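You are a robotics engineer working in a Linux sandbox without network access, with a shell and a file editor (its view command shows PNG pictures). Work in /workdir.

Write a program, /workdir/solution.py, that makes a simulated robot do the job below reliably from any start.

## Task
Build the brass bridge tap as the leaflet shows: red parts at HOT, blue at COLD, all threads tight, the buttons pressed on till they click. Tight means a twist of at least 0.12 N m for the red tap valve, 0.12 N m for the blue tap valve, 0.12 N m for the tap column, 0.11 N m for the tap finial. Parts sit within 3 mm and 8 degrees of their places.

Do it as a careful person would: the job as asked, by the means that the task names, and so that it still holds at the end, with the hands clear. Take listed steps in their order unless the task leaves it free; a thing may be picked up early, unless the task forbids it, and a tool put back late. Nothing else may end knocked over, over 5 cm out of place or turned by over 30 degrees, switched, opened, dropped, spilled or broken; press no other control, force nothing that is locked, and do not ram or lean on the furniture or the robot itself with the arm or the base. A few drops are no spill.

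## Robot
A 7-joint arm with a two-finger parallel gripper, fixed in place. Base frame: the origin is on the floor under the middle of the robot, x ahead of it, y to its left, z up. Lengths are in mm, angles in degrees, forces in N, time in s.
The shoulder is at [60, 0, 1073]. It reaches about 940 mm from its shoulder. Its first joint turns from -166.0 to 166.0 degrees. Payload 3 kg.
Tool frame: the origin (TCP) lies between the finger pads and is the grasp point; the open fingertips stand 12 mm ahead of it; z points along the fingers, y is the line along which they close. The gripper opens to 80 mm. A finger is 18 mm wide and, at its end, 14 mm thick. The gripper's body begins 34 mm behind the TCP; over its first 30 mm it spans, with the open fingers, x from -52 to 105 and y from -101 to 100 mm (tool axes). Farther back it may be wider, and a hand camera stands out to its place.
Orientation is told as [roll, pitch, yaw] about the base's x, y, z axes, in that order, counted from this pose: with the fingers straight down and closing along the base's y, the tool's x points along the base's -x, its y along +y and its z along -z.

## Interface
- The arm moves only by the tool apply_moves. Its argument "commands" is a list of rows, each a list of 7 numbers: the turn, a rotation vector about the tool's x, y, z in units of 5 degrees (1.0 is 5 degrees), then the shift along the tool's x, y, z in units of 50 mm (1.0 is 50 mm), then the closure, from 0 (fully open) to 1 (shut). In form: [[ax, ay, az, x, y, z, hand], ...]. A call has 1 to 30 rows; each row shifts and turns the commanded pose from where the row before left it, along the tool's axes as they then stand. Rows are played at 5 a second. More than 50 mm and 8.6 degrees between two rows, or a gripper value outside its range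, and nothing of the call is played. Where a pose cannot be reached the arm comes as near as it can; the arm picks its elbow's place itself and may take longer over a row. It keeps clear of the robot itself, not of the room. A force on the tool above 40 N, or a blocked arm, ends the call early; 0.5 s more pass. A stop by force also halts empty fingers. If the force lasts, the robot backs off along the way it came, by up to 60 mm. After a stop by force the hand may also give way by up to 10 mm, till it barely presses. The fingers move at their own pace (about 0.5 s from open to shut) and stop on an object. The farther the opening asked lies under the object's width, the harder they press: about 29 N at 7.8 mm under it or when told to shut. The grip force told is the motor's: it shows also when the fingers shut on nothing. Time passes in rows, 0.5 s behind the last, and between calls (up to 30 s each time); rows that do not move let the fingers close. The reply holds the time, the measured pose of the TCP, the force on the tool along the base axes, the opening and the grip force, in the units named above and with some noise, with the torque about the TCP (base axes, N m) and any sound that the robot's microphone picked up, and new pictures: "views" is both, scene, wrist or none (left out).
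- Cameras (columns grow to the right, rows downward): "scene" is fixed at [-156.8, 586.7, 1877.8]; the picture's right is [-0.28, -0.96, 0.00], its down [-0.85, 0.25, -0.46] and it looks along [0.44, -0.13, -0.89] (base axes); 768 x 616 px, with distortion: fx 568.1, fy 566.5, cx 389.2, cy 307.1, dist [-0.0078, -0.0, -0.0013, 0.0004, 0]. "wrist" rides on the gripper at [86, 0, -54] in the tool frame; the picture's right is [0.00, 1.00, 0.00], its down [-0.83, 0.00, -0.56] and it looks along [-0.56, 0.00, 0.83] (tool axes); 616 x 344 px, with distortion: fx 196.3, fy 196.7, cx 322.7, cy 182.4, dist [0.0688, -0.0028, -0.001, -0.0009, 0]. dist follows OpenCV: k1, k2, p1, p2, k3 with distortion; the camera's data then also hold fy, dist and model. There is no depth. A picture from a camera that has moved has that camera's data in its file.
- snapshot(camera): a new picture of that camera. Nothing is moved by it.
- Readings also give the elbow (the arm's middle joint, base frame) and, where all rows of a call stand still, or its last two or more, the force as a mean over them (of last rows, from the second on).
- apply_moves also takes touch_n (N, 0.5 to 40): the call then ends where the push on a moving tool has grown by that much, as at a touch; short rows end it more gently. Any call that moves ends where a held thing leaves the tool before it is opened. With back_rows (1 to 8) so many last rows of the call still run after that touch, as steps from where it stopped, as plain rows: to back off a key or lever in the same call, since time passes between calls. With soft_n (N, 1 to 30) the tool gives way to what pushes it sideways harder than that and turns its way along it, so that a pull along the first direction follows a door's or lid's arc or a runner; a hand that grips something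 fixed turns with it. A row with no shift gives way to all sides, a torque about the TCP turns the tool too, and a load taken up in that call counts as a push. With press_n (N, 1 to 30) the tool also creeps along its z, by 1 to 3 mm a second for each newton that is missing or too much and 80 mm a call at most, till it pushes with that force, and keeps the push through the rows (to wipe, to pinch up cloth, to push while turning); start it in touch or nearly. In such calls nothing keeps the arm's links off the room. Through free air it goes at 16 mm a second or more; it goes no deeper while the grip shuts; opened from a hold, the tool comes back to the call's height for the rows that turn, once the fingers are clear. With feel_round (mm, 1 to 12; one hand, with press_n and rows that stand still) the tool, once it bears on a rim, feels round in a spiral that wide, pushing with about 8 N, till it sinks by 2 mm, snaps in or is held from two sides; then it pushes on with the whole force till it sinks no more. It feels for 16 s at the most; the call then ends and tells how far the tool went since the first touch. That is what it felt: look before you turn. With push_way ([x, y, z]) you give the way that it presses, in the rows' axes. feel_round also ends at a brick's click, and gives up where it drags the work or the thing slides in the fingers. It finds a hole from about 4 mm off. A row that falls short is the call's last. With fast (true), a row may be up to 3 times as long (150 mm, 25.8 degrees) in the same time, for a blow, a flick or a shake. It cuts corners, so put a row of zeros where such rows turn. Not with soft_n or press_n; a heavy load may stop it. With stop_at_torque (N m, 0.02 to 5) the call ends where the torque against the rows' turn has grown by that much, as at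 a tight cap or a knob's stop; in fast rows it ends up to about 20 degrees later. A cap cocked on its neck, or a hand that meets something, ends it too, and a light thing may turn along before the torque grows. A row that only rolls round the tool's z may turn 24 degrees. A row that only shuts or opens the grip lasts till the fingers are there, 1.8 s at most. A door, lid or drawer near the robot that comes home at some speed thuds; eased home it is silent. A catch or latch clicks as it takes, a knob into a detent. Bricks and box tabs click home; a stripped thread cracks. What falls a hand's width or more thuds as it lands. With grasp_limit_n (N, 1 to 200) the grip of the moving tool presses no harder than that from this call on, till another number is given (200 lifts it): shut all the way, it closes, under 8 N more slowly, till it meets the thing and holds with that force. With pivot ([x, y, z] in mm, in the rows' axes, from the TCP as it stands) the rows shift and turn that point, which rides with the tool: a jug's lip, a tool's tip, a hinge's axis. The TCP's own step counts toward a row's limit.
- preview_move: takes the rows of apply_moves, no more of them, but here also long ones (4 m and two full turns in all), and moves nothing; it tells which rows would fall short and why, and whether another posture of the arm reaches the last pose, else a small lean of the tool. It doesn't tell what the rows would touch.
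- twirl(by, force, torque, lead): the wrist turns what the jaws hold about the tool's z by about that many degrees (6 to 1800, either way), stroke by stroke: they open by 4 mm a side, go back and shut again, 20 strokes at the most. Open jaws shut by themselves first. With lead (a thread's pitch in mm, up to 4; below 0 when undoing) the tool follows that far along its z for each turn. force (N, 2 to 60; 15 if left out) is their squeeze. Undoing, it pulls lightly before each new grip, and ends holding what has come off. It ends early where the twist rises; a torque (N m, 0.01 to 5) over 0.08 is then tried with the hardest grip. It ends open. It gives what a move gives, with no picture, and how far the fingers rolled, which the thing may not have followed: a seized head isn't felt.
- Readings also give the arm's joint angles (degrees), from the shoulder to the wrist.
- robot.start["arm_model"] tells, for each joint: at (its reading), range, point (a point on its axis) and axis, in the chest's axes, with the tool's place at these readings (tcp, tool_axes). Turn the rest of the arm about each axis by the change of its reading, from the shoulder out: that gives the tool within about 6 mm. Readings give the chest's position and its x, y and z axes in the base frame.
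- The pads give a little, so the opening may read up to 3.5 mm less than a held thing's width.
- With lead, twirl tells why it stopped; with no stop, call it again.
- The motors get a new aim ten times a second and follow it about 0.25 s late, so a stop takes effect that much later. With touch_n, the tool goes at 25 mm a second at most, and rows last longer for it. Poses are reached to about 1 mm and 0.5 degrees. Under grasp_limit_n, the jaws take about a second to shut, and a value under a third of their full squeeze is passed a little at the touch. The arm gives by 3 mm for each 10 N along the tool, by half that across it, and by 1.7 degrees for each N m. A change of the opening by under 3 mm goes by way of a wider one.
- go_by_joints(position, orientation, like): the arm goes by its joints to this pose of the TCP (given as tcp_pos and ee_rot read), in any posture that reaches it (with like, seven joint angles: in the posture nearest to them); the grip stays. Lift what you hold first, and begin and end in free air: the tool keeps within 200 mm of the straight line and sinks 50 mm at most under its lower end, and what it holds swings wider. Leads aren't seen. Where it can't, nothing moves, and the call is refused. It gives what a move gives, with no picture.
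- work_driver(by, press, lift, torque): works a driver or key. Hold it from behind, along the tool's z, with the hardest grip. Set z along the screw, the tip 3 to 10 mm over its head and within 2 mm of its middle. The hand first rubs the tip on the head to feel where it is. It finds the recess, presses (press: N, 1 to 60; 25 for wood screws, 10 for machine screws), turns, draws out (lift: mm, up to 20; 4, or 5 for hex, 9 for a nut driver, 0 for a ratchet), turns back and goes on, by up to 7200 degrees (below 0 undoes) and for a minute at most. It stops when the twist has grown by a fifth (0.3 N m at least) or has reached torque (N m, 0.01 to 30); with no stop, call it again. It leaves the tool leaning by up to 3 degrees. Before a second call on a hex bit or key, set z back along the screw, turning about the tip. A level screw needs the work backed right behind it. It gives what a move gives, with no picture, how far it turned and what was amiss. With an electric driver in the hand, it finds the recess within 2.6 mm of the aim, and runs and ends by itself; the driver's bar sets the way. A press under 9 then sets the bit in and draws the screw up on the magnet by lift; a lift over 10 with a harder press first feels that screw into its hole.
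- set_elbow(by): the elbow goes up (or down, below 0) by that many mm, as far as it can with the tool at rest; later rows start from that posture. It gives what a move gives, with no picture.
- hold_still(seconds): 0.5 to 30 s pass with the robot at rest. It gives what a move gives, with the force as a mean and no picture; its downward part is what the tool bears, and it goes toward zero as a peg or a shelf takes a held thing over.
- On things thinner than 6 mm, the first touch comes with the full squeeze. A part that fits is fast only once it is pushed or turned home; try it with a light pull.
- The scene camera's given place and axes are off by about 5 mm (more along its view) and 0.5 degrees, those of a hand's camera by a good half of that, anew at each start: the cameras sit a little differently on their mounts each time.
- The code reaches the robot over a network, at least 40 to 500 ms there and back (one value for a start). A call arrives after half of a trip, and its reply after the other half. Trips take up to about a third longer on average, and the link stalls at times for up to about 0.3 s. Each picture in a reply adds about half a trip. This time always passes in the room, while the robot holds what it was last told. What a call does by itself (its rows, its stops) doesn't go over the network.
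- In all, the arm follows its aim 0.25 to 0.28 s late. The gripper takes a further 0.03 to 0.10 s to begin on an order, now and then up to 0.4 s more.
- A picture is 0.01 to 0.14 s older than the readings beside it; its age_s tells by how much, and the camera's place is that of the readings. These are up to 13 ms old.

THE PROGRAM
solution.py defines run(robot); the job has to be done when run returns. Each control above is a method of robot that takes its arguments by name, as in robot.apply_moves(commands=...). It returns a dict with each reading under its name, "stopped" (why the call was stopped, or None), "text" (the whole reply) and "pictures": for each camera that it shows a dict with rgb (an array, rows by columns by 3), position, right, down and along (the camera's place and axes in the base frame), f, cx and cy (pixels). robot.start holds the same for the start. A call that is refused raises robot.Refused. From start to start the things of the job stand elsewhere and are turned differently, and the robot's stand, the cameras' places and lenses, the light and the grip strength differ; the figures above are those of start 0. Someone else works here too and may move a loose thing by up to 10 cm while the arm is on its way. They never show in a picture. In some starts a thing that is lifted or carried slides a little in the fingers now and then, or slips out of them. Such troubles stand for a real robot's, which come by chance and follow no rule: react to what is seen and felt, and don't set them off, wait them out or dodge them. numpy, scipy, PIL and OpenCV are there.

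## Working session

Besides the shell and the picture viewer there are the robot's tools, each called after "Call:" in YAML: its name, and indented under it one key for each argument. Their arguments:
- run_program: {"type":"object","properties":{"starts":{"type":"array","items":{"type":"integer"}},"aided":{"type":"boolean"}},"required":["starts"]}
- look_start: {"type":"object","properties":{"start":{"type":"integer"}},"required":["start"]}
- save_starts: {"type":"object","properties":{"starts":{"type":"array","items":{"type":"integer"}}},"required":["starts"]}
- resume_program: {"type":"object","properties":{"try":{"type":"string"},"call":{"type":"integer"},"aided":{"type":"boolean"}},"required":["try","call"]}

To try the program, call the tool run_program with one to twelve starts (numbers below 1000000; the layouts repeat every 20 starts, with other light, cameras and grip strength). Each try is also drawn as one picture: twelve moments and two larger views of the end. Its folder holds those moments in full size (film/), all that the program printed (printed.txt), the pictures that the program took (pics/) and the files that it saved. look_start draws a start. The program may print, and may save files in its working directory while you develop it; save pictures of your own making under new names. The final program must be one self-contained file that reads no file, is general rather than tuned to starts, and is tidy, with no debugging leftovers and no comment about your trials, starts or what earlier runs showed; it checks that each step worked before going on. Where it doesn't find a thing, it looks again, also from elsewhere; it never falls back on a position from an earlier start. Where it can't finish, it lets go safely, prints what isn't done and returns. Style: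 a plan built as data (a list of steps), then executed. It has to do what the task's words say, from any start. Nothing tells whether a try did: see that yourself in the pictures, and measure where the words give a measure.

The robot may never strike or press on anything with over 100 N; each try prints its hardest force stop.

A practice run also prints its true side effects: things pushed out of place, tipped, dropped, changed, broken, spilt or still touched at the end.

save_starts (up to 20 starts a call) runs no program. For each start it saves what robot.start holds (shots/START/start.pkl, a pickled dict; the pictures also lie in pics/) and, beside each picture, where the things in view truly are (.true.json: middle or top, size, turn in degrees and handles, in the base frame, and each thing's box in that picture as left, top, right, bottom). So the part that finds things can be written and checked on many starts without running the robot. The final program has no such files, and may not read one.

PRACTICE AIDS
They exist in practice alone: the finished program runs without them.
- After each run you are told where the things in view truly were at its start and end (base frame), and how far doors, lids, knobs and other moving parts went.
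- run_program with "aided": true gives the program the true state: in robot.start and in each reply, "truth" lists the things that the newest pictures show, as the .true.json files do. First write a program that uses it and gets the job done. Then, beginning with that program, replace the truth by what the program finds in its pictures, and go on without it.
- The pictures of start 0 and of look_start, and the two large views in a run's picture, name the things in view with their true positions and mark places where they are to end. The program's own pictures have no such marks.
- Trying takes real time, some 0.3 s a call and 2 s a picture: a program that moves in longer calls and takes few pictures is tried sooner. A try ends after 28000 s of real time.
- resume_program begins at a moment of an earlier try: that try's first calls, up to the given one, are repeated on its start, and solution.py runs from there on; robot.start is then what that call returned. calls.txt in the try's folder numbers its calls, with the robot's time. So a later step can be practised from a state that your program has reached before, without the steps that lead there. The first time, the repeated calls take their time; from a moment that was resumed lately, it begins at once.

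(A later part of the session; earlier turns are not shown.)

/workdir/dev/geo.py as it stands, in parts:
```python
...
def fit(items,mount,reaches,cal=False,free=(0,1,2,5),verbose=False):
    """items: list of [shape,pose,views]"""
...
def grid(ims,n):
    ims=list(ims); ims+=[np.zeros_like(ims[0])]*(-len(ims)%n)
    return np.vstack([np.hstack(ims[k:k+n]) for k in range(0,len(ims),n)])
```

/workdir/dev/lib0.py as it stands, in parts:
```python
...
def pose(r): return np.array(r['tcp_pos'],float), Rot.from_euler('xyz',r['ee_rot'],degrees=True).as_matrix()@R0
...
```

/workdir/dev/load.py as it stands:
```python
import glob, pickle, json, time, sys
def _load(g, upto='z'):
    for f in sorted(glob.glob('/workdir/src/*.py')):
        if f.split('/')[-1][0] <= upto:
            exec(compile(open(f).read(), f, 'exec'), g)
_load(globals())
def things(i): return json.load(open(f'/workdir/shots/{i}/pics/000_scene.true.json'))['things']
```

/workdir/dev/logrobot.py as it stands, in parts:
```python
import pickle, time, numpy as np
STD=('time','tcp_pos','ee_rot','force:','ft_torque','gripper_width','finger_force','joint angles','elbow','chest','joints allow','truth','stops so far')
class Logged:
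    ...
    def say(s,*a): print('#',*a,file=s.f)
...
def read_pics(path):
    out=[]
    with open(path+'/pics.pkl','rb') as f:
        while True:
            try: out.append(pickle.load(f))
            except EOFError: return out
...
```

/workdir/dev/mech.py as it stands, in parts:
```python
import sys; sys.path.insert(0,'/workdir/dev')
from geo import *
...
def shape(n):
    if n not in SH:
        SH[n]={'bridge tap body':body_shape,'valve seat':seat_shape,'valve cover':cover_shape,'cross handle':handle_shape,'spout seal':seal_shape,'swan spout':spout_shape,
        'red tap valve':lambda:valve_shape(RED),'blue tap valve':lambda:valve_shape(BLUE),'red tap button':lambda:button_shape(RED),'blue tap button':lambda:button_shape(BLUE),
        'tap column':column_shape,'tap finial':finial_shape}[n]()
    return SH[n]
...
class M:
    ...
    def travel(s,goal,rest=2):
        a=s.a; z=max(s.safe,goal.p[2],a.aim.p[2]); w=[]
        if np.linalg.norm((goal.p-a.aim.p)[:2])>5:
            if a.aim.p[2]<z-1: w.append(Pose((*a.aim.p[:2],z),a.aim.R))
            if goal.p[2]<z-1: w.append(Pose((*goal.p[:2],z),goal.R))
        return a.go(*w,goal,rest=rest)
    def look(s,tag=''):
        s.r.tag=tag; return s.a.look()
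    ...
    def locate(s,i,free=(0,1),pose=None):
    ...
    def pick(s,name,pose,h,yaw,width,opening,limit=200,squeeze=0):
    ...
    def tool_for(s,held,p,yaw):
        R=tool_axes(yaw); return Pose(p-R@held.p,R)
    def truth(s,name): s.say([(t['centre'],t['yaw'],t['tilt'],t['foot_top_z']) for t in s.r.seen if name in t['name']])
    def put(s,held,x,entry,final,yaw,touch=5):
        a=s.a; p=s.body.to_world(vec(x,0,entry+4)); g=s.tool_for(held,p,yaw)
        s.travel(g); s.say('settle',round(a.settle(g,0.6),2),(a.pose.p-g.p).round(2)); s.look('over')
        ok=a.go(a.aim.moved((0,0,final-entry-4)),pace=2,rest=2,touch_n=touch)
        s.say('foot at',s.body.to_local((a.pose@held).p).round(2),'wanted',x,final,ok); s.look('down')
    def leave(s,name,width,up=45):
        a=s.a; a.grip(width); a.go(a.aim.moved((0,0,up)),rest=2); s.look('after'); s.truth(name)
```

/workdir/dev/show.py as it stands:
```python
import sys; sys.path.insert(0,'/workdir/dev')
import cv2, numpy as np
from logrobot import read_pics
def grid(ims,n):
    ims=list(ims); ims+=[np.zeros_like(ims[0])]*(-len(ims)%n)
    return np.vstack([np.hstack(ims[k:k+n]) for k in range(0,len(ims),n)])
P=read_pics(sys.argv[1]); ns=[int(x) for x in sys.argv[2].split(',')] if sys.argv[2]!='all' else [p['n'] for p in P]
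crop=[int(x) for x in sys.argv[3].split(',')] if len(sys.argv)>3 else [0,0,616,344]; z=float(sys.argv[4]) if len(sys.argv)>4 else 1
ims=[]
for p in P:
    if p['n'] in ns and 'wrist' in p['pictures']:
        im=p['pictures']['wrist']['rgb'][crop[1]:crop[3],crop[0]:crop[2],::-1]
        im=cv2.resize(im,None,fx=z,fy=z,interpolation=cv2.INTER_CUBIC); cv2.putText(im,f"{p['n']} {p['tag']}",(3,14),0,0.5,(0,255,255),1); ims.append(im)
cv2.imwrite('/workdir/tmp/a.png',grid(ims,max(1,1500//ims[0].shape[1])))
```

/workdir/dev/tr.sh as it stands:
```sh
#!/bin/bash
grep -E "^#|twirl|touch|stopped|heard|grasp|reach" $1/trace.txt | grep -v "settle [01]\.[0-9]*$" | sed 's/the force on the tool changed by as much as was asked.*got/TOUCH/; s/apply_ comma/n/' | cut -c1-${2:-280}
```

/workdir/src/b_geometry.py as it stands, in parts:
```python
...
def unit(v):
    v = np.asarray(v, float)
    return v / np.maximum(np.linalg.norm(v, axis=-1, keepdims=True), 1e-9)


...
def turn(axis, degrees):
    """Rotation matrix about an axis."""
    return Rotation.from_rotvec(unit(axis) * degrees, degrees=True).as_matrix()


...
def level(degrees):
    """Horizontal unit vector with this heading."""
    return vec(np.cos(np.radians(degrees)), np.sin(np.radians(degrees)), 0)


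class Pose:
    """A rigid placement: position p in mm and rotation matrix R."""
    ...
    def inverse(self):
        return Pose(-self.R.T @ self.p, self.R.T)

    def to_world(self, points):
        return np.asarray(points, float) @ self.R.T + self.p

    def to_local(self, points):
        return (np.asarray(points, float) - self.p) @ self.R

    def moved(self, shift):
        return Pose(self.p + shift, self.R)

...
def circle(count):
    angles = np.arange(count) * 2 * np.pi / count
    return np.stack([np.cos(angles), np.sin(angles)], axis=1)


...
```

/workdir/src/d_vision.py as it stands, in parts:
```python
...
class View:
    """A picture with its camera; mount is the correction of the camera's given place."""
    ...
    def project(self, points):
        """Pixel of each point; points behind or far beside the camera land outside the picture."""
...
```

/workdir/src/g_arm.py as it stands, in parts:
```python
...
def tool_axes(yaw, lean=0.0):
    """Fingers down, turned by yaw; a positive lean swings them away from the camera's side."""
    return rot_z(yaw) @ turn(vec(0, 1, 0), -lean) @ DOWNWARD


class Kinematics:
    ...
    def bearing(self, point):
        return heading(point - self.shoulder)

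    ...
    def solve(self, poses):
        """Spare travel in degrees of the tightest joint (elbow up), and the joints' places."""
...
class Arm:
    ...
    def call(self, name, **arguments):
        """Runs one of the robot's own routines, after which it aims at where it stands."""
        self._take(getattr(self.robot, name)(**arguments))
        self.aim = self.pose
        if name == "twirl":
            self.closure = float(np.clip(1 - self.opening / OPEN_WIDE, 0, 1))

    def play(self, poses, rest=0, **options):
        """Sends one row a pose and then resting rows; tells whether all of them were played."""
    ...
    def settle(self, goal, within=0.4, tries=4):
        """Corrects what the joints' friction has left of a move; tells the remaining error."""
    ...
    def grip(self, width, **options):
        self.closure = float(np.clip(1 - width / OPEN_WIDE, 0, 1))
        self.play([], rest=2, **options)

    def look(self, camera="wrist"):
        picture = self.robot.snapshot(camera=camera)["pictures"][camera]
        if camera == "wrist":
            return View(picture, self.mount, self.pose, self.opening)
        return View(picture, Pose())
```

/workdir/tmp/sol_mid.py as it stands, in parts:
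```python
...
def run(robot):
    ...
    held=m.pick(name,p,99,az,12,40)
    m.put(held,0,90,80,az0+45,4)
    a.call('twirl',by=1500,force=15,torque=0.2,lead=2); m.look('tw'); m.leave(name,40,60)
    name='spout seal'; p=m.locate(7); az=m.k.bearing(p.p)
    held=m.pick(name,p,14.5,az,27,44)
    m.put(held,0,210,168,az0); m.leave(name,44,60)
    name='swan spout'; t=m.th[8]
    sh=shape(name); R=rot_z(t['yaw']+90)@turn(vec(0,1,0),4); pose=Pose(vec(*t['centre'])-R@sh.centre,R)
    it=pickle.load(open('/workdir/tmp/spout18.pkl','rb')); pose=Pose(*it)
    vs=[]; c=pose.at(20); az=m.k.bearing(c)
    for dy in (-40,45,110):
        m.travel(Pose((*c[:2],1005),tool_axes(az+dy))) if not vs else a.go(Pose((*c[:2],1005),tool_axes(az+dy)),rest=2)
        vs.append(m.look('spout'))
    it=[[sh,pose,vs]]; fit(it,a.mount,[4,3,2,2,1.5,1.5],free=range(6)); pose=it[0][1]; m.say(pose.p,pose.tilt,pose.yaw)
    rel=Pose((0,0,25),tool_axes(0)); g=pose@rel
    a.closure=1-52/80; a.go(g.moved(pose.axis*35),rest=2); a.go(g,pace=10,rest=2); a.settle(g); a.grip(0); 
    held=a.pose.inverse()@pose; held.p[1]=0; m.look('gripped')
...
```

```bash
cd /workdir; cp runs/009_start38/state.pkl tmp/state38.pkl; cat > solution.py <<'EOF'
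import sys; sys.path.insert(0,'/workdir/dev')
from mech import *
def trial(m,held,entry,final,yaw,offs,variants):
    a=m.a
    for off in offs:
        for var in variants:
            g=m.tool_for(held,m.body.to_world(vec(*off,entry+3)),yaw); a.go(g,pace=10,rest=2); a.settle(g,0.5); e=(a.pose.p-g.p).round(1)
            if 'press_n' in var: a.play([],rest=10,**var)
            else: a.go(a.aim.moved((0,0,final-entry-3)),pace=2,rest=2,**var)
            m.say(off,e,var,'->',m.body.to_local((a.pose@held).p).round(1),a.reply['force'],a.opening,[l for l in a.reply['text'].split('\n') if not l.startswith(STD)][-1][:150])
            a.aim=a.pose; a.go(a.aim.moved((0,0,g.p[2]-a.aim.p[2]+1)),pace=6)
def run(robot):
    m=M(robot,18,'/workdir/tmp/state38.pkl'); a=m.a; m.safe=1170
    az0=m.k.bearing(m.body.p); a.grip(40); a.go(a.aim.moved((0,0,60)))
    name='spout seal'; p=m.locate(7); az=m.k.bearing(p.p)
    held=m.pick(name,p,14.5,az,27,44)
    g=m.tool_for(held,m.body.to_world(vec(0,0,214)),az0); m.travel(g); a.settle(g)
    trial(m,held,200,180,az0,[(0,0),(1,0),(0,-1),(-1.5,0),(0,2)],[dict(touch_n=12),dict(touch_n=10,soft_n=2),dict(press_n=5,feel_round=2)])
    m.put(held,0,200,168,az0,12); m.leave(name,44,60)
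    name='swan spout'; sh=shape(name); pose=Pose(*pickle.load(open('/workdir/tmp/spout18.pkl','rb')))
    vs=[]; c=pose.to_world(vec(60,0,20)); az=m.k.bearing(c)
    for dy in (-40,45,110):
        m.travel(Pose((*c[:2],1010),tool_axes(az+dy))) if not vs else a.go(Pose((*c[:2],1010),tool_axes(az+dy)),rest=2)
        vs.append(m.look('spout'))
    it=[[sh,pose,vs]]; fit(it,a.mount,[4,3,2,2,1.5,1.5],free=range(6)); pose=it[0][1]; m.say(pose.p,pose.tilt,pose.yaw)
    rel=Pose((70,0,37),tool_axes(0)); g=pose@rel
    a.closure=1-40/80; a.go(g.moved(pose.axis*45),rest=2); a.go(g,pace=10,rest=2); a.settle(g); a.grip(0); 
    held=a.pose.inverse()@pose; held.p[1]=0; m.look('gripped')
    for k in range(3): a.go(a.aim.moved(UP*15),pace=4,rest=3); m.say(a.force,a.reply['ft_torque'])
    m.look('held'); m.truth(name); m.truth('board')
    a.go(Pose((*a.aim.p[:2],1170),a.aim.R),rest=4); m.look('held'); m.truth(name); m.say(a.force,a.reply['ft_torque'])
    yaw=m.body.yaw-90
    g=m.tool_for(held,m.body.to_world(vec(0,0,214)),yaw); m.travel(g); a.settle(g); m.look('over'); m.truth(name)
    trial(m,held,200,160,yaw,[(0,0),(1,0),(0,-1)],[dict(touch_n=12),dict(touch_n=10,soft_n=2),dict(press_n=5,feel_round=2)]); m.look('over'); m.truth(name)
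    m.put(held,0,200,152,yaw,10); m.truth(name); m.leave(name,40,60)
    name='spout seal'; p=m.locate(9); az=m.k.bearing(p.p)
    held=m.pick(name,p,14.5,az,27,44)
    m.put(held,0,210,187,az0,12); m.leave(name,44,60)
    name='tap finial'; p=m.locate(15); az=m.k.bearing(p.p)
    held=m.pick(name,p,15,az,25,44)
    m.put(held,0,210,198,az0+45,4)
    a.call('twirl',by=1500,force=15,torque=0.2,lead=1.5); m.look('tw'); m.leave(name,44,60); m.truth('spout')
EOF
```

```text
(no output)
```

Call:
resume_program:
  try: "009_start38"
  call: 36
  aided: true

```text
start 38: the program ran to its end; ended at 553 s after 220 calls; force stops 0; side effects: bt seal1 on the floor; picture: runs/010_start38/film.png
truly, at the start (base frame, mm): bridge tap body middle [678.0, 108.0, 949.0], turned 94.0 degrees; valve seat middle [533.0, 160.0, 910.0], turned 84.0 degrees; valve cover middle [521.0, -344.0, 917.0], turned -2.0 degrees; cross handle middle [478.0, 65.0, 912.0], turned -123.0 degrees; valve seat middle [685.0, 415.0, 910.0], turned -177.0 degrees; valve cover middle [694.0, -121.0, 917.0], turned -150.0 degrees; cross handle middle [461.0, -233.0, 924.0], turned -18.0 degrees; spout seal middle [454.0, -97.0, 920.0], turned -148.0 degrees; swan spout middle [606.0, -162.0, 948.0], turned 1.0 degrees; spout seal middle [442.0, -166.0, 920.0], turned 112.0 degrees; red tap valve middle [709.0, 335.0, 933.0], turned -18.0 degrees; red tap button middle [665.0, 342.0, 912.0], turned -12.0 degrees; blue tap valve middle [449.0, 506.0, 933.0], turned -90.0 degrees; blue tap button middle [587.0, 363.0, 930.0], turned 87.0 degrees; tap column middle [522.0, 502.0, 968.0], turned 125.0 degrees; tap finial middle [514.0, 232.0, 921.0], turned -78.0 degrees
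truly, at the end (base frame, mm): bridge tap body middle [693.0, 110.0, 949.0], turned 95.0 degrees; valve seat middle [533.0, 160.0, 910.0], turned 84.0 degrees; valve cover middle [521.0, -344.0, 917.0], turned -2.0 degrees; cross handle middle [478.0, 65.0, 912.0], turned -123.0 degrees; valve seat middle [685.0, 415.0, 910.0], turned -177.0 degrees; valve cover middle [694.0, -121.0, 917.0], turned -150.0 degrees; cross handle middle [461.0, -233.0, 924.0], turned -18.0 degrees; spout seal middle [692.0, 110.0, 1054.0], turned -131.0 degrees; swan spout middle [762.0, 102.0, 1092.0], turned 83.0 degrees; spout seal middle [233.0, -515.0, 4.0], turned -96.0 degrees; red tap valve middle [709.0, 335.0, 933.0], turned -18.0 degrees; red tap button middle [665.0, 342.0, 912.0], turned -12.0 degrees; blue tap valve middle [449.0, 506.0, 933.0], turned -90.0 degrees; blue tap button middle [587.0, 363.0, 930.0], turned 87.0 degrees; tap column middle [693.0, 110.0, 1050.0], turned 173.0 degrees; tap finial middle [666.0, 80.0, 941.0], turned 12.0 degrees
```

```bash
cd /workdir; d=$(ls -d runs/* | tail -1); grep -E "^#|twirl" $d/trace.txt | grep -v "# settle" | sed 's/the force on the tool changed by as much as was asked.*/TOUCH/' | cut -c1-330
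```

```text
# located spout seal [455.45 -96.85 915.7 ] -148.0 truth [454.0, -97.0, 920.0] -148.0
# held guess [ 0.13  0.   14.8 ] w 26.2
# (0, 0) [-0.  -0.4  0.4] {'touch_n': 12} -> [-1.000e-01 -1.000e-01  1.801e+02] [-0.6, -0.4, 0.3] 26.2 mean force: [0.42, -0.2, 0.19]
# (0, 0) [ 0.1 -0.3 -0.4] {'touch_n': 10, 'soft_n': 2} -> [ -0.   -0.7 179.6] [0.6, 0.1, -0.6] 26.2 mean force: [-0.17, -0.12, -0.01]
# (0, 0) [ 0.2 -0.3  1.2] {'press_n': 5, 'feel_round': 2} -> [ -0.3  -0.3 161.3] [1.5, 0.1, 0.9] 26.2 stopped in row 10: it sank and bears again, or is held from two sides; the commanded pose is now the measured one
# (1, 0) [-0.3 -0.3 -0.4] {'touch_n': 12} -> [  0.2   0.  180.7] [3.8, -2.2, 0.0] 26.2 mean force: [3.65, -1.31, 0.92]
# (1, 0) [-0.4  0.2 -0.5] {'touch_n': 10, 'soft_n': 2} -> [  0.7  -0.8 198.6] [-0.2, 0.0, -0.2] 26.2 stopped in row 7: TOUCH
# (1, 0) [ 0.  -0.1 -0.1] {'press_n': 5, 'feel_round': 2} -> [  0.4  -0.9 161.2] [-0.2, 0.3, -0.1] 26.2 stopped in row 10: it sank and bears again, or is held from two sides; the commanded pose is now the measured one
# (0, -1) [0.1 0.  0.7] {'touch_n': 12} -> [ 3.000e-01 -1.000e-01  1.798e+02] [2.1, -1.6, 0.4] 26.2 mean force: [1.09, -1.84, 0.27]
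# (0, -1) [ 0.4  0.1 -0.1] {'touch_n': 10, 'soft_n': 2} -> [  0.   -1.4 198.4] [-0.8, 0.1, 0.4] 26.3 stopped in row 8: TOUCH
# (0, -1) [-0.2  0.3 -0.1] {'press_n': 5, 'feel_round': 2} -> [-1.000e-01 -1.400e+00  1.611e+02] [-3.4, -0.7, 0.1] 26.2 stopped in row 10: it sank and bears again, or is held from two sides; the commanded pose is now the measured one
# (-1.5, 0) [ 0.   0.4 -0.5] {'touch_n': 12} -> [ -0.3  -0.2 180.4] [1.8, 1.8, 0.5] 26.2 mean force: [2.45, 1.7, 1.29]
# (-1.5, 0) [ 0.   0.3 -0.2] {'touch_n': 10, 'soft_n': 2} -> [ -0.9  -0.9 198.8] [0.2, 0.7, 1.3] 26.2 stopped in row 8: TOUCH
# (-1.5, 0) [-0.4  0.1 -0.5] {'press_n': 5, 'feel_round': 2} -> [ -0.3  -0.8 161.2] [-0.4, 0.6, 1.7] 26.2 stopped in row 10: it sank and bears again, or is held from two sides; the commanded pose is now the measured one
# (0, 2) [ 0.4 -0.1  0.1] {'touch_n': 12} -> [ -0.    1.5 198.3] [0.2, -0.1, 0.7] 26.3 stopped in row 9: TOUCH
# (0, 2) [-0.1 -0.1  0.2] {'touch_n': 10, 'soft_n': 2} -> [1.000e-01 1.000e+00 1.972e+02] [-0.2, 0.1, 1.3] 26.3 stopped in row 8: TOUCH
# (0, 2) [-0.2  0.2 -0.8] {'press_n': 5, 'feel_round': 2} -> [-1.000e-01 -2.000e-01  1.899e+02] [0.8, 0.5, 0.9] 26.3 stopped in row 10: it sank and bears again, or is held from two sides; the commanded pose is now the measured one
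# foot at [ -0.22  -0.4  170.3 ] wanted 0 168 True
# [([678.0, 108.0, 1054.0], -128.0, 0, [1049.0, 1058.0]), ([442.0, -166.0, 920.0], 112.0, 0, [916.0, 925.0])]
# [605.77682151 -90.20040107 918.89535644] 4.531884590351537 -89.05940434189104
# [-0.22 -0.04 -1.85] [-0.05, 0.01, 0.02]
# [ 0.14 -0.01 -1.7 ] [-0.08, -0.02, 0.0]
# [ 0.25 -0.02 -1.83] [-0.05, 0.01, 0.02]
# [([606.0, -162.0, 993.0], 1.0, 4, [952.0, 1033.0])]
# []
# [([608.0, -161.0, 1166.0], 1.0, 4, [1126.0, 1207.0])]
# [ 0.1   0.08 -1.75] [-0.05, -0.02, -0.01]
# [([747.0, 114.0, 1153.0], 95.0, 1, [1116.0, 1189.0])]
# (0, 0) [ 0.  -0.4  0. ] {'touch_n': 12} -> [ -0.9   0.5 159.4] [-1.4, 2.0, -1.0] 15.4 mean force: [-1.92, 1.63, -1.72]
# (0, 0) [0.1 0.  0. ] {'touch_n': 10, 'soft_n': 2} -> [ -0.4   0.4 158.4] [-0.3, 0.2, -2.7] 15.4 mean force: [-0.21, -0.18, -2.08]
# (0, 0) [ 0.1  0.1 -0.4] {'press_n': 5, 'feel_round': 2} -> [ -1.6   0.4 153.8] [-4.7, -0.4, -0.2] 15.4 stopped in row 10: it sank and bears again, or is held from two sides; the commanded pose is now the measured one
# (1, 0) [ 0.2  0.  -0.2] {'touch_n': 12} -> [  0.8   0.  159.5] [-0.9, -1.2, -1.9] 15.4 mean force: [0.22, -0.49, -0.68]
# (1, 0) [ 0.1  0.1 -0.4] {'touch_n': 10, 'soft_n': 2} -> [  1.2  -0.3 159. ] [-0.1, 0.0, -2.1] 15.4 mean force: [-0.53, 0.03, -1.96]
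# (1, 0) [-0.3 -0.1  0.1] {'press_n': 5, 'feel_round': 2} -> [  1.1  -0.  153.3] [8.0, 0.7, 3.3] 15.4 the tool went since the first touch: [-0.1, -0.3, -0.6]
# (0, -1) [ 0.   0.8 -0.1] {'touch_n': 12} -> [  0.6  -1.6 163.5] [-1.2, 0.5, 9.5] 0.1 mean force: [-2.16, 0.07, 8.79]
# (0, -1) [-0.6 -0.2  0.4] {'touch_n': 10, 'soft_n': 2} -> [  1.    0.7 162.6] [0.2, -0.6, 0.6] 0.1 mean force: [-0.78, -0.04, 3.01]
# (0, -1) [ 0.4 -0.1 -0.4] {'press_n': 5, 'feel_round': 2} -> [ -0.5   2.8 159.5] [-1.4, 0.7, 0.1] 0.1 stopped in row 10: it sank and bears again, or is held from two sides; the commanded pose is now the measured one
# [([762.0, 110.0, 1092.0], 90.0, 2, [1053.0, 1130.0])]
# foot at [-1.3000e-01  1.9000e-01  1.6182e+02] wanted 0 152 False
# [([762.0, 110.0, 1091.0], 90.0, 2, [1053.0, 1130.0])]
# [([762.0, 102.0, 1092.0], 83.0, 2, [1053.0, 1130.0])]
# located spout seal [ 443.43 -166.19  915.7 ] 112.0 truth [442.0, -166.0, 920.0] 112.0
# held guess [ 0.74  0.   15.3 ] w 26.4
# foot at [  0.44   1.48 189.9 ] wanted 0 187 True
# [([692.0, 110.0, 1054.0], -131.0, 1, [1049.0, 1059.0]), ([645.0, 93.0, 944.0], -47.0, 90, [925.0, 962.0])]
# located tap finial [515.11 232.1  903.7 ] -78.0 truth [514.0, 232.0, 921.0] -78.0
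# held guess [-0.5  0.  15.3] w 24.7
# foot at [  0.87  -0.   209.6 ] wanted 0 198 False
216 twirl by=1500 force=15 torqu=0.2 lead=1.5 t=549.6 p=[678.3,107.6,1126.9] r=[0.1,0.2,94.7] F=[0.1,0.4,-0.2] T=[-0.01,0.0,0.01] w=0.0 g=0.0 mean force: [0.42, 0.23, 0.49] heard: thud, thud fingers rolled: 140.0 strokes: 2 stopped: the grip shut on nothing
# [([666.0, 80.0, 941.0], 12.0, 105, [919.0, 962.0])]
# [([692.0, 110.0, 1054.0], -131.0, 0, [1049.0, 1058.0]), ([762.0, 102.0, 1092.0], 83.0, 2, [1053.0, 1130.0]), ([233.0, -515.0, 4.0], -96.0, 0, [0.0, 9.0])]
```

```bash
cd /workdir; grep twirl runs/009_start38/trace.txt | cut -c150-500; grep -n -E "^1[2-4][0-9] " runs/010_start38/trace.txt | sed -n '8,30p' | cut -c1-250 | sed 's/apply_ comma/n/'; python dev/show.py runs/009_start38 135,137,139,142 200,60,450,344 1.5; cp tmp/a.png tmp/b.png; python - <<'EOF'
import sys; sys.path.insert(0,'/workdir/dev')
from logrobot import *
print([(p['n'],p['tag']) for p in read_pics('/workdir/runs/010_start38')])
EOF
```

```text
orce: [-0.11, -0.03, -0.36] fingers rolled: 1040.0 strokes: 7
n force: [0.12, -0.08, -0.15] fingers rolled: 1050.0 strokes: 7
162:127 n=2 t=366.0 p=[748.1,114.0,1144.8] r=[-0.1,-0.3,4.5] F=[0.2,0.3,-1.1] T=[0.02,-0.05,-0.02] w=15.4 g=22.1
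163:128 n=2 t=367.0 p=[747.2,115.2,1144.2] r=[-0.2,0.2,4.5] F=[0.0,-0.4,-1.9] T=[0.01,-0.08,0.01] w=15.4 g=21.7
164:129 n=2 t=368.1 p=[747.6,114.9,1144.1] r=[0.1,0.1,4.8] F=[-0.1,0.0,-1.9] T=[-0.02,-0.06,-0.03] w=15.4 g=21.8
165:130 n=25 touch=10 soft_=2 t=373.7 p=[747.8,115.1,1100.4] r=[0.1,0.1,4.8] F=[-0.1,0.0,-2.1] T=[0.01,-0.08,-0.02] w=15.4 g=22.4 mean force: [-0.53, 0.03, -1.96]
167:131 n=9 t=376.1 p=[747.7,115.5,1144.3] r=[0.0,0.1,4.8] F=[-1.0,-1.4,-1.8] T=[0.0,-0.04,-0.01] w=15.4 g=22.4
168:132 n=3 t=377.3 p=[748.2,114.6,1143.9] r=[0.1,0.1,4.8] F=[0.2,-0.5,-1.8] T=[0.04,-0.06,0.0] w=15.4 g=21.6 mean force: [0.03, -0.19, -1.67]
169:133 n=2 t=378.3 p=[747.0,114.3,1144.3] r=[0.1,0.0,4.3] F=[-0.5,0.8,-1.8] T=[0.02,-0.05,0.02] w=15.4 g=22.2
170:134 n=2 t=379.3 p=[747.2,114.7,1144.6] r=[0.1,-0.1,4.8] F=[0.5,0.0,-2.4] T=[0.01,-0.06,-0.01] w=15.4 g=21.3
171:135 n=10 press=5 feel_=2 t=401.3 p=[747.6,114.7,1094.7] r=[-0.4,0.1,4.3] F=[8.0,0.7,3.3] T=[-0.04,-0.01,0.03] w=15.4 g=22.0 mean force: [0.26, -0.18, 1.5] the tool went since the first touch: [-0.1, -0.3, -0.6]
173:136 n=10 t=404.0 p=[745.7,114.8,1138.3] r=[-0.3,0.7,5.0] F=[-1.0,-0.7,-14.5] T=[-0.03,0.14,-0.01] w=15.4 g=22.3
174:137 n=3 t=405.2 p=[747.2,114.3,1139.2] r=[0.3,0.5,5.5] F=[0.3,-0.2,-11.7] T=[0.02,0.11,-0.01] w=15.1 g=21.8 mean force: [-0.97, 0.13, -12.56]
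175:138 n=2 t=406.2 p=[748.7,114.0,1150.8] r=[0.0,-0.5,4.5] F=[-1.3,0.7,0.5] T=[0.0,-0.03,-0.04] w=0.1 g=17.1
176:139 n=2 t=407.0 p=[749.1,113.8,1148.6] r=[0.0,-0.2,4.5] F=[1.2,0.2,-0.2] T=[0.01,0.02,-0.04] w=0.1 g=16.5 stopped in row 1: the held thing left the tool; the commanded pose is now the measured one
177:140 n=2 t=408.0 p=[747.9,113.5,1144.2] r=[-0.1,-0.1,4.5] F=[0.9,-0.2,-0.2] T=[-0.01,0.01,-0.01] w=0.1 g=17.0
178:141 n=2 t=409.0 p=[748.6,114.7,1144.4] r=[-0.1,-0.1,4.5] F=[0.0,0.7,0.3] T=[0.0,-0.01,-0.01] w=0.1 g=16.8
179:142 n=25 touch=12 t=414.6 p=[748.8,114.3,1105.6] r=[-0.1,-0.5,4.4] F=[-1.2,0.5,9.5] T=[-0.03,-0.07,-0.01] w=0.1 g=16.5 mean force: [-2.16, 0.07, 8.79]
181:143 n=8 t=416.9 p=[749.4,114.0,1140.1] r=[-0.1,-0.2,4.5] F=[-0.3,-0.7,0.1] T=[-0.03,0.02,-0.03] w=0.1 g=16.1
182:144 n=3 t=418.1 p=[749.3,113.9,1138.3] r=[0.3,0.5,5.0] F=[-0.1,-0.3,0.4] T=[0.0,0.01,0.02] w=0.1 g=16.4 mean force: [0.06, 0.12, 0.01]
183:145 n=2 t=419.1 p=[749.3,114.0,1145.1] r=[-0.2,0.3,4.5] F=[0.5,0.3,0.6] T=[0.01,-0.03,0.04] w=0.1 g=16.4
184:146 n=2 t=420.1 p=[747.9,113.9,1144.0] r=[-0.1,-0.2,4.5] F=[0.0,-1.0,0.4] T=[-0.03,-0.01,0.01] w=0.1 g=16.2
185:147 n=2 t=421.1 p=[748.0,113.7,1145.0] r=[-0.1,-0.2,5.0] F=[0.4,-0.1,0.0] T=[0.03,0.03,0.03] w=0.1 g=15.8
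186:148 n=2 t=422.1 p=[748.0,113.7,1144.9] r=[0.4,0.0,4.4] F=[-0.8,0.0,-0.4] T=[0.02,0.03,-0.02] w=0.1 g=16.4
187:149 n=25 touch=10 soft_=2 t=427.8 p=[747.0,114.3,1103.8] r=[0.3,0.2,4.4] F=[0.2,-0.6,0.6] T=[-0.01,-0.01,0.01] w=0.1 g=15.8 mean force: [-0.78, -0.04, 3.01]
[(4, 'loc7'), (6, 'loc7'), (14, 'held'), (82, 'over'), (84, 'down'), (87, 'after'), (89, 'spout'), (91, 'spout'), (93, 'spout'), (101, 'gripped'), (105, 'held'), (107, 'held'), (110, 'over'), (154, 'over'), (156, 'over'), (158, 'down'), (161, 'after'), (163, 'loc9'), (165, 'loc9'), (179, 'held'), (185, 'over'), (187, 'down'), (190, 'after'), (192, 'loc15'), (194, 'loc15'), (208, 'held'), (213, 'over'), (215, 'down'), (217, 'tw'), (220, 'after')]
```

View /workdir/tmp/b.png

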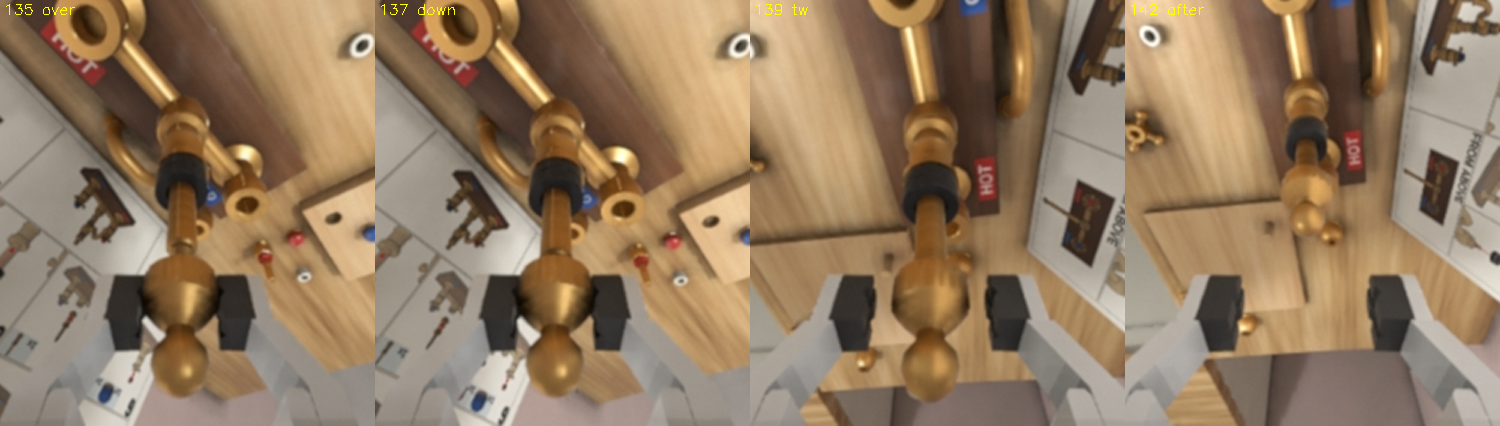

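```bash
cd /workdir; for d in runs/005* runs/006* runs/008* runs/009* runs/010*; do echo $d $(stat -c '%w' $d/trace.txt | cut -c12-19) $(stat -c '%y' $d/trace.txt | cut -c12-19) $(stat -c '%y' $d/film.png | cut -c12-19) $(wc -l < $d/calls.txt); done
python - <<'EOF'
import sys; sys.path.insert(0,'/workdir/dev')
from load import *
for k in range(20):
    seen={}
    for f in glob.glob(f'/workdir/shots/{k}/pics/*.true.json'):
        for t in json.load(open(f))['things']:
            if t['name'] in('leaflet','parts block','parts board','bridge tap body'): seen[t['name']]=t
    print(k,*[f"{n[-5:]} {[int(c) for c in t['centre']]} {[int(c) for c in t['size']] if n[0]!='b' else ''} {t['yaw']:.0f}|" for n,t in sorted(seen.items())])
EOF
```

```text
runs/005_start18 18:06:51 18:11:23 00:00:00 101
runs/006_start18 18:18:39 18:27:48 00:00:00 312
runs/008_start18 18:31:07 18:33:51 00:00:00 72
runs/008_start38 18:31:09 18:33:36 00:00:00 73
runs/009_start38 18:34:54 18:42:00 00:00:00 142
runs/010_start38 18:45:59 18:55:51 00:00:00 256
0  body [494, 591, 949]  -28|
1  body [233, 545, 949]  -45|
2  body [298, 523, 949]  -41| block [92, 665, 913] [150, 180, 18] -43|
3  body [580, 116, 949]  172|
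4  body [358, 534, 949]  -53|
5  body [584, 184, 949]  -39|
6  body [414, 584, 949]  -64|
7  body [617, 141, 949]  86|
8  body [650, 270, 949]  -90|
9  body [384, 531, 949]  -42|
10  body [250, 585, 949]  -53|
11  body [647, -358, 949]  -131|
12  body [299, 537, 949]  -42|
13  body [650, 120, 949]  -90|
14  body [445, 517, 949]  -44|
15  body [375, 474, 949]  -45|
16  body [297, 486, 949]  -45|
17  body [326, 572, 949]  -45|
18  body [678, 108, 949]  94|
19  body [576, 215, 949]  4|
```

```bash
cd /workdir; python - <<'EOF'
import sys; sys.path.insert(0,'/workdir/dev')
from geo import *
ims=[]
for k in (18,2,7,11,13,4):
    s=pickle.load(open(f'shots/{k}/start.pkl','rb')); v=View(s['pictures']['scene'],Pose())
    xs,ys=np.meshgrid(np.arange(1000,-300,-2.6),np.arange(1200,-900,-2.6)[::1],indexing='ij')
    P=np.dstack([xs,ys,np.full(xs.shape,903.7)]); uv=v.project(P)
    im=cv2.remap(v.rgb,uv.astype('f4'),None,cv2.INTER_LINEAR)[:,:,::-1].copy()
    f=lambda x,y:(int((1200-y)/2.6),int((1000-x)/2.6))
    for r in (400,800): cv2.circle(im,f(60,0),int(r/2.6),(0,255,0),1)
    cv2.putText(im,str(k),(5,20),0,0.7,(0,255,255),2); ims.append(im)
cv2.imwrite('tmp/a.png',grid(ims,2))
EOF
```

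```text
(no output)
```

View /workdir/tmp/a.png

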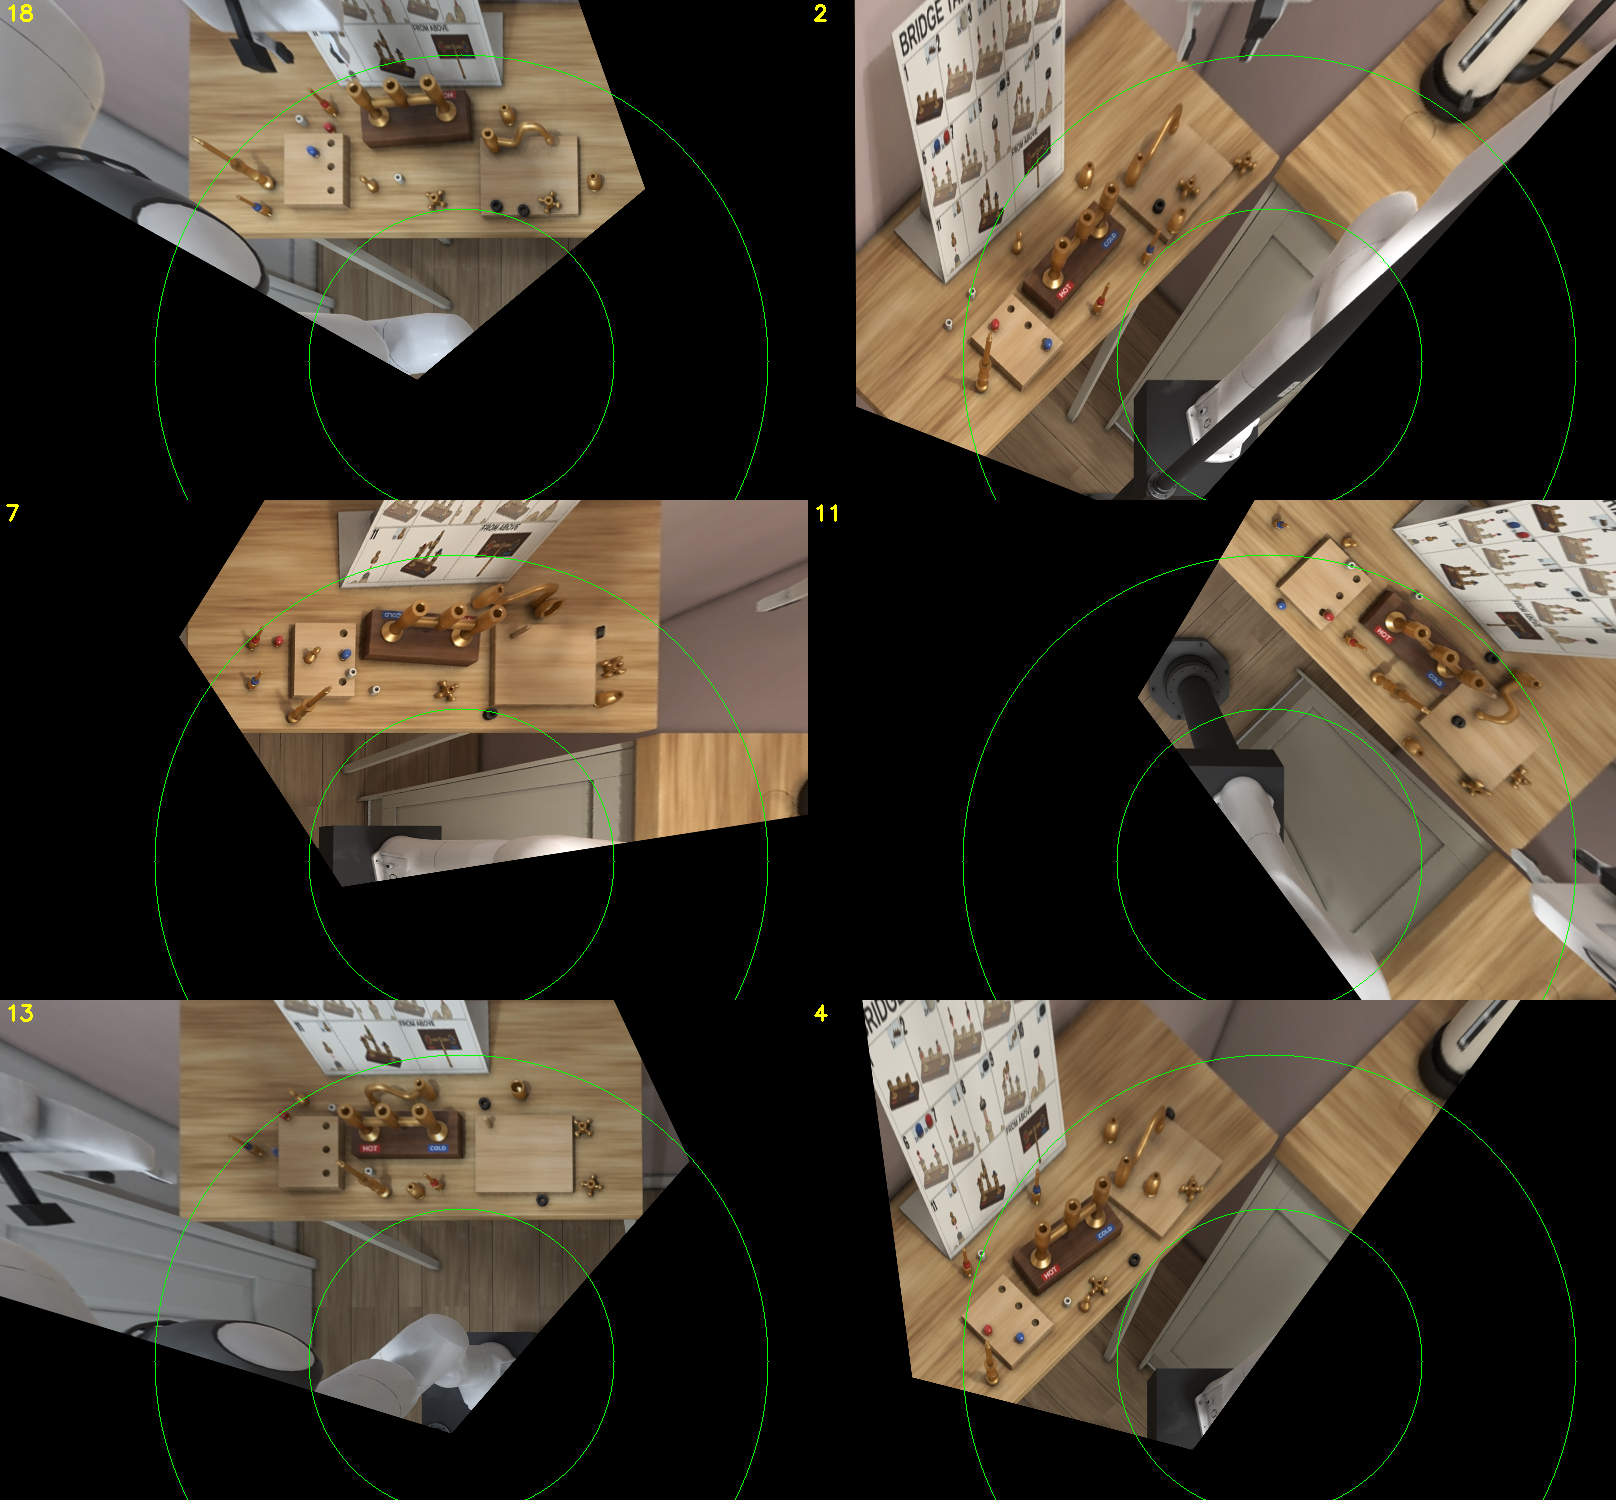

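```bash
cd /workdir; cat > solution.py <<'EOF'
import sys; sys.path.insert(0,'/workdir/dev')
from mech import *
CAM=vec(86,0,-54)
def leaning(k,point,twist,out):
    b=k.bearing(point); return turn(np.cross(level(b),UP),out)@tool_axes(b+twist)
def hull_test(m):
    a=m.a; Z=915.7
    for lean,roll in [(0,0),(-20,0),(-35,0),(-50,0),(-62,0),(-75,0),(15,0),(25,0),(35,0),(50,0),(0,20),(0,35),(0,-20),(0,-35)]:
        yaw={-1:180,0:70,1:0}[int(np.sign(lean))]-20
        if roll<0: yaw=-110+5
        R=tool_axes(yaw,lean)@turn(vec(1,0,0),roll)
        if roll and (R[:,2]@level(-20))<0: R=tool_axes(yaw+180,lean)@turn(vec(1,0,0),roll)
        c=vec(-40,0,-34) if lean<0 else vec(100,0,-40) if lean>0 else vec(0,100*np.sign((R.T@-UP)[1]),-34)*(roll!=0)
        p=vec(490,-235,0)-(R@c)*(1,1,0)
        box=np.array(list(itertools.product((-52,105),(-101,101),(-34,-70)))+[(0,0,18)])
        p[2]=Z-(box@R.T)[:,2].min()+8
        a.closure=1.0
        a.go(Pose((*p[:2],1090),R)); ok=a.go(Pose(p,R),rest=2)
        if ok: a.go(a.aim.moved((0,0,-60)),pace=3,touch_n=3)
        m.say('hull',lean,roll,ok,'down in tool',(a.pose.R.T@-UP).round(3),'height',round(a.pose.p[2]-Z,1),a.reply['stopped'])
        if lean in(-50,35): m.r.snapshot(camera='scene')
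        a.aim=a.pose; a.go(Pose((*a.aim.p[:2],1090),a.aim.R))
def run(robot):
    lay=min(range(20),key=lambda i:min([np.linalg.norm(np.array(t['centre'])-things(i)[0]['centre']) for t in robot.start['truth'] if 'body' in t['name']]+[1e3]))
    m=M(robot,lay); a=m.a; k=m.k; m.say('layout',lay)
    pickle.dump(robot.start,open('start.pkl','wb'))
    B=vec(*m.th[0]['centre'][:2],994); b0=k.bearing(B); T=903.7
    def at(eye,R): return Pose(eye-R@CAM,R)
    if a.pose.p[2]<1170: a.go(Pose((*a.pose.p[:2],1170),a.pose.R))
    ring=lambda r,d:k.shoulder*(1,1,0)+level(b0+d)*r+UP*(T+345)
    for d in (-44,-22,0,22,44):
        e=ring(470,d); a.go(at(e,leaning(k,e,0,-18)),rest=2); m.look('near')
    for d in (36,12,-12,-36):
        e=ring(660,d); a.go(at(e,leaning(k,e,175,25)),rest=2); m.look('far')
    for twist in (170,90,0,-80):
        for out in (0,10,20,30):
            R=leaning(k,B,twist,out); g=at(B-R@unit(vec(-0.4,0,0.9))*195,R)
            if k.solve([g])[0][0]>6: break
        a.go(g,rest=2); m.look('body')
    if lay==7: hull_test(m)
EOF
```

```text
(no output)
```

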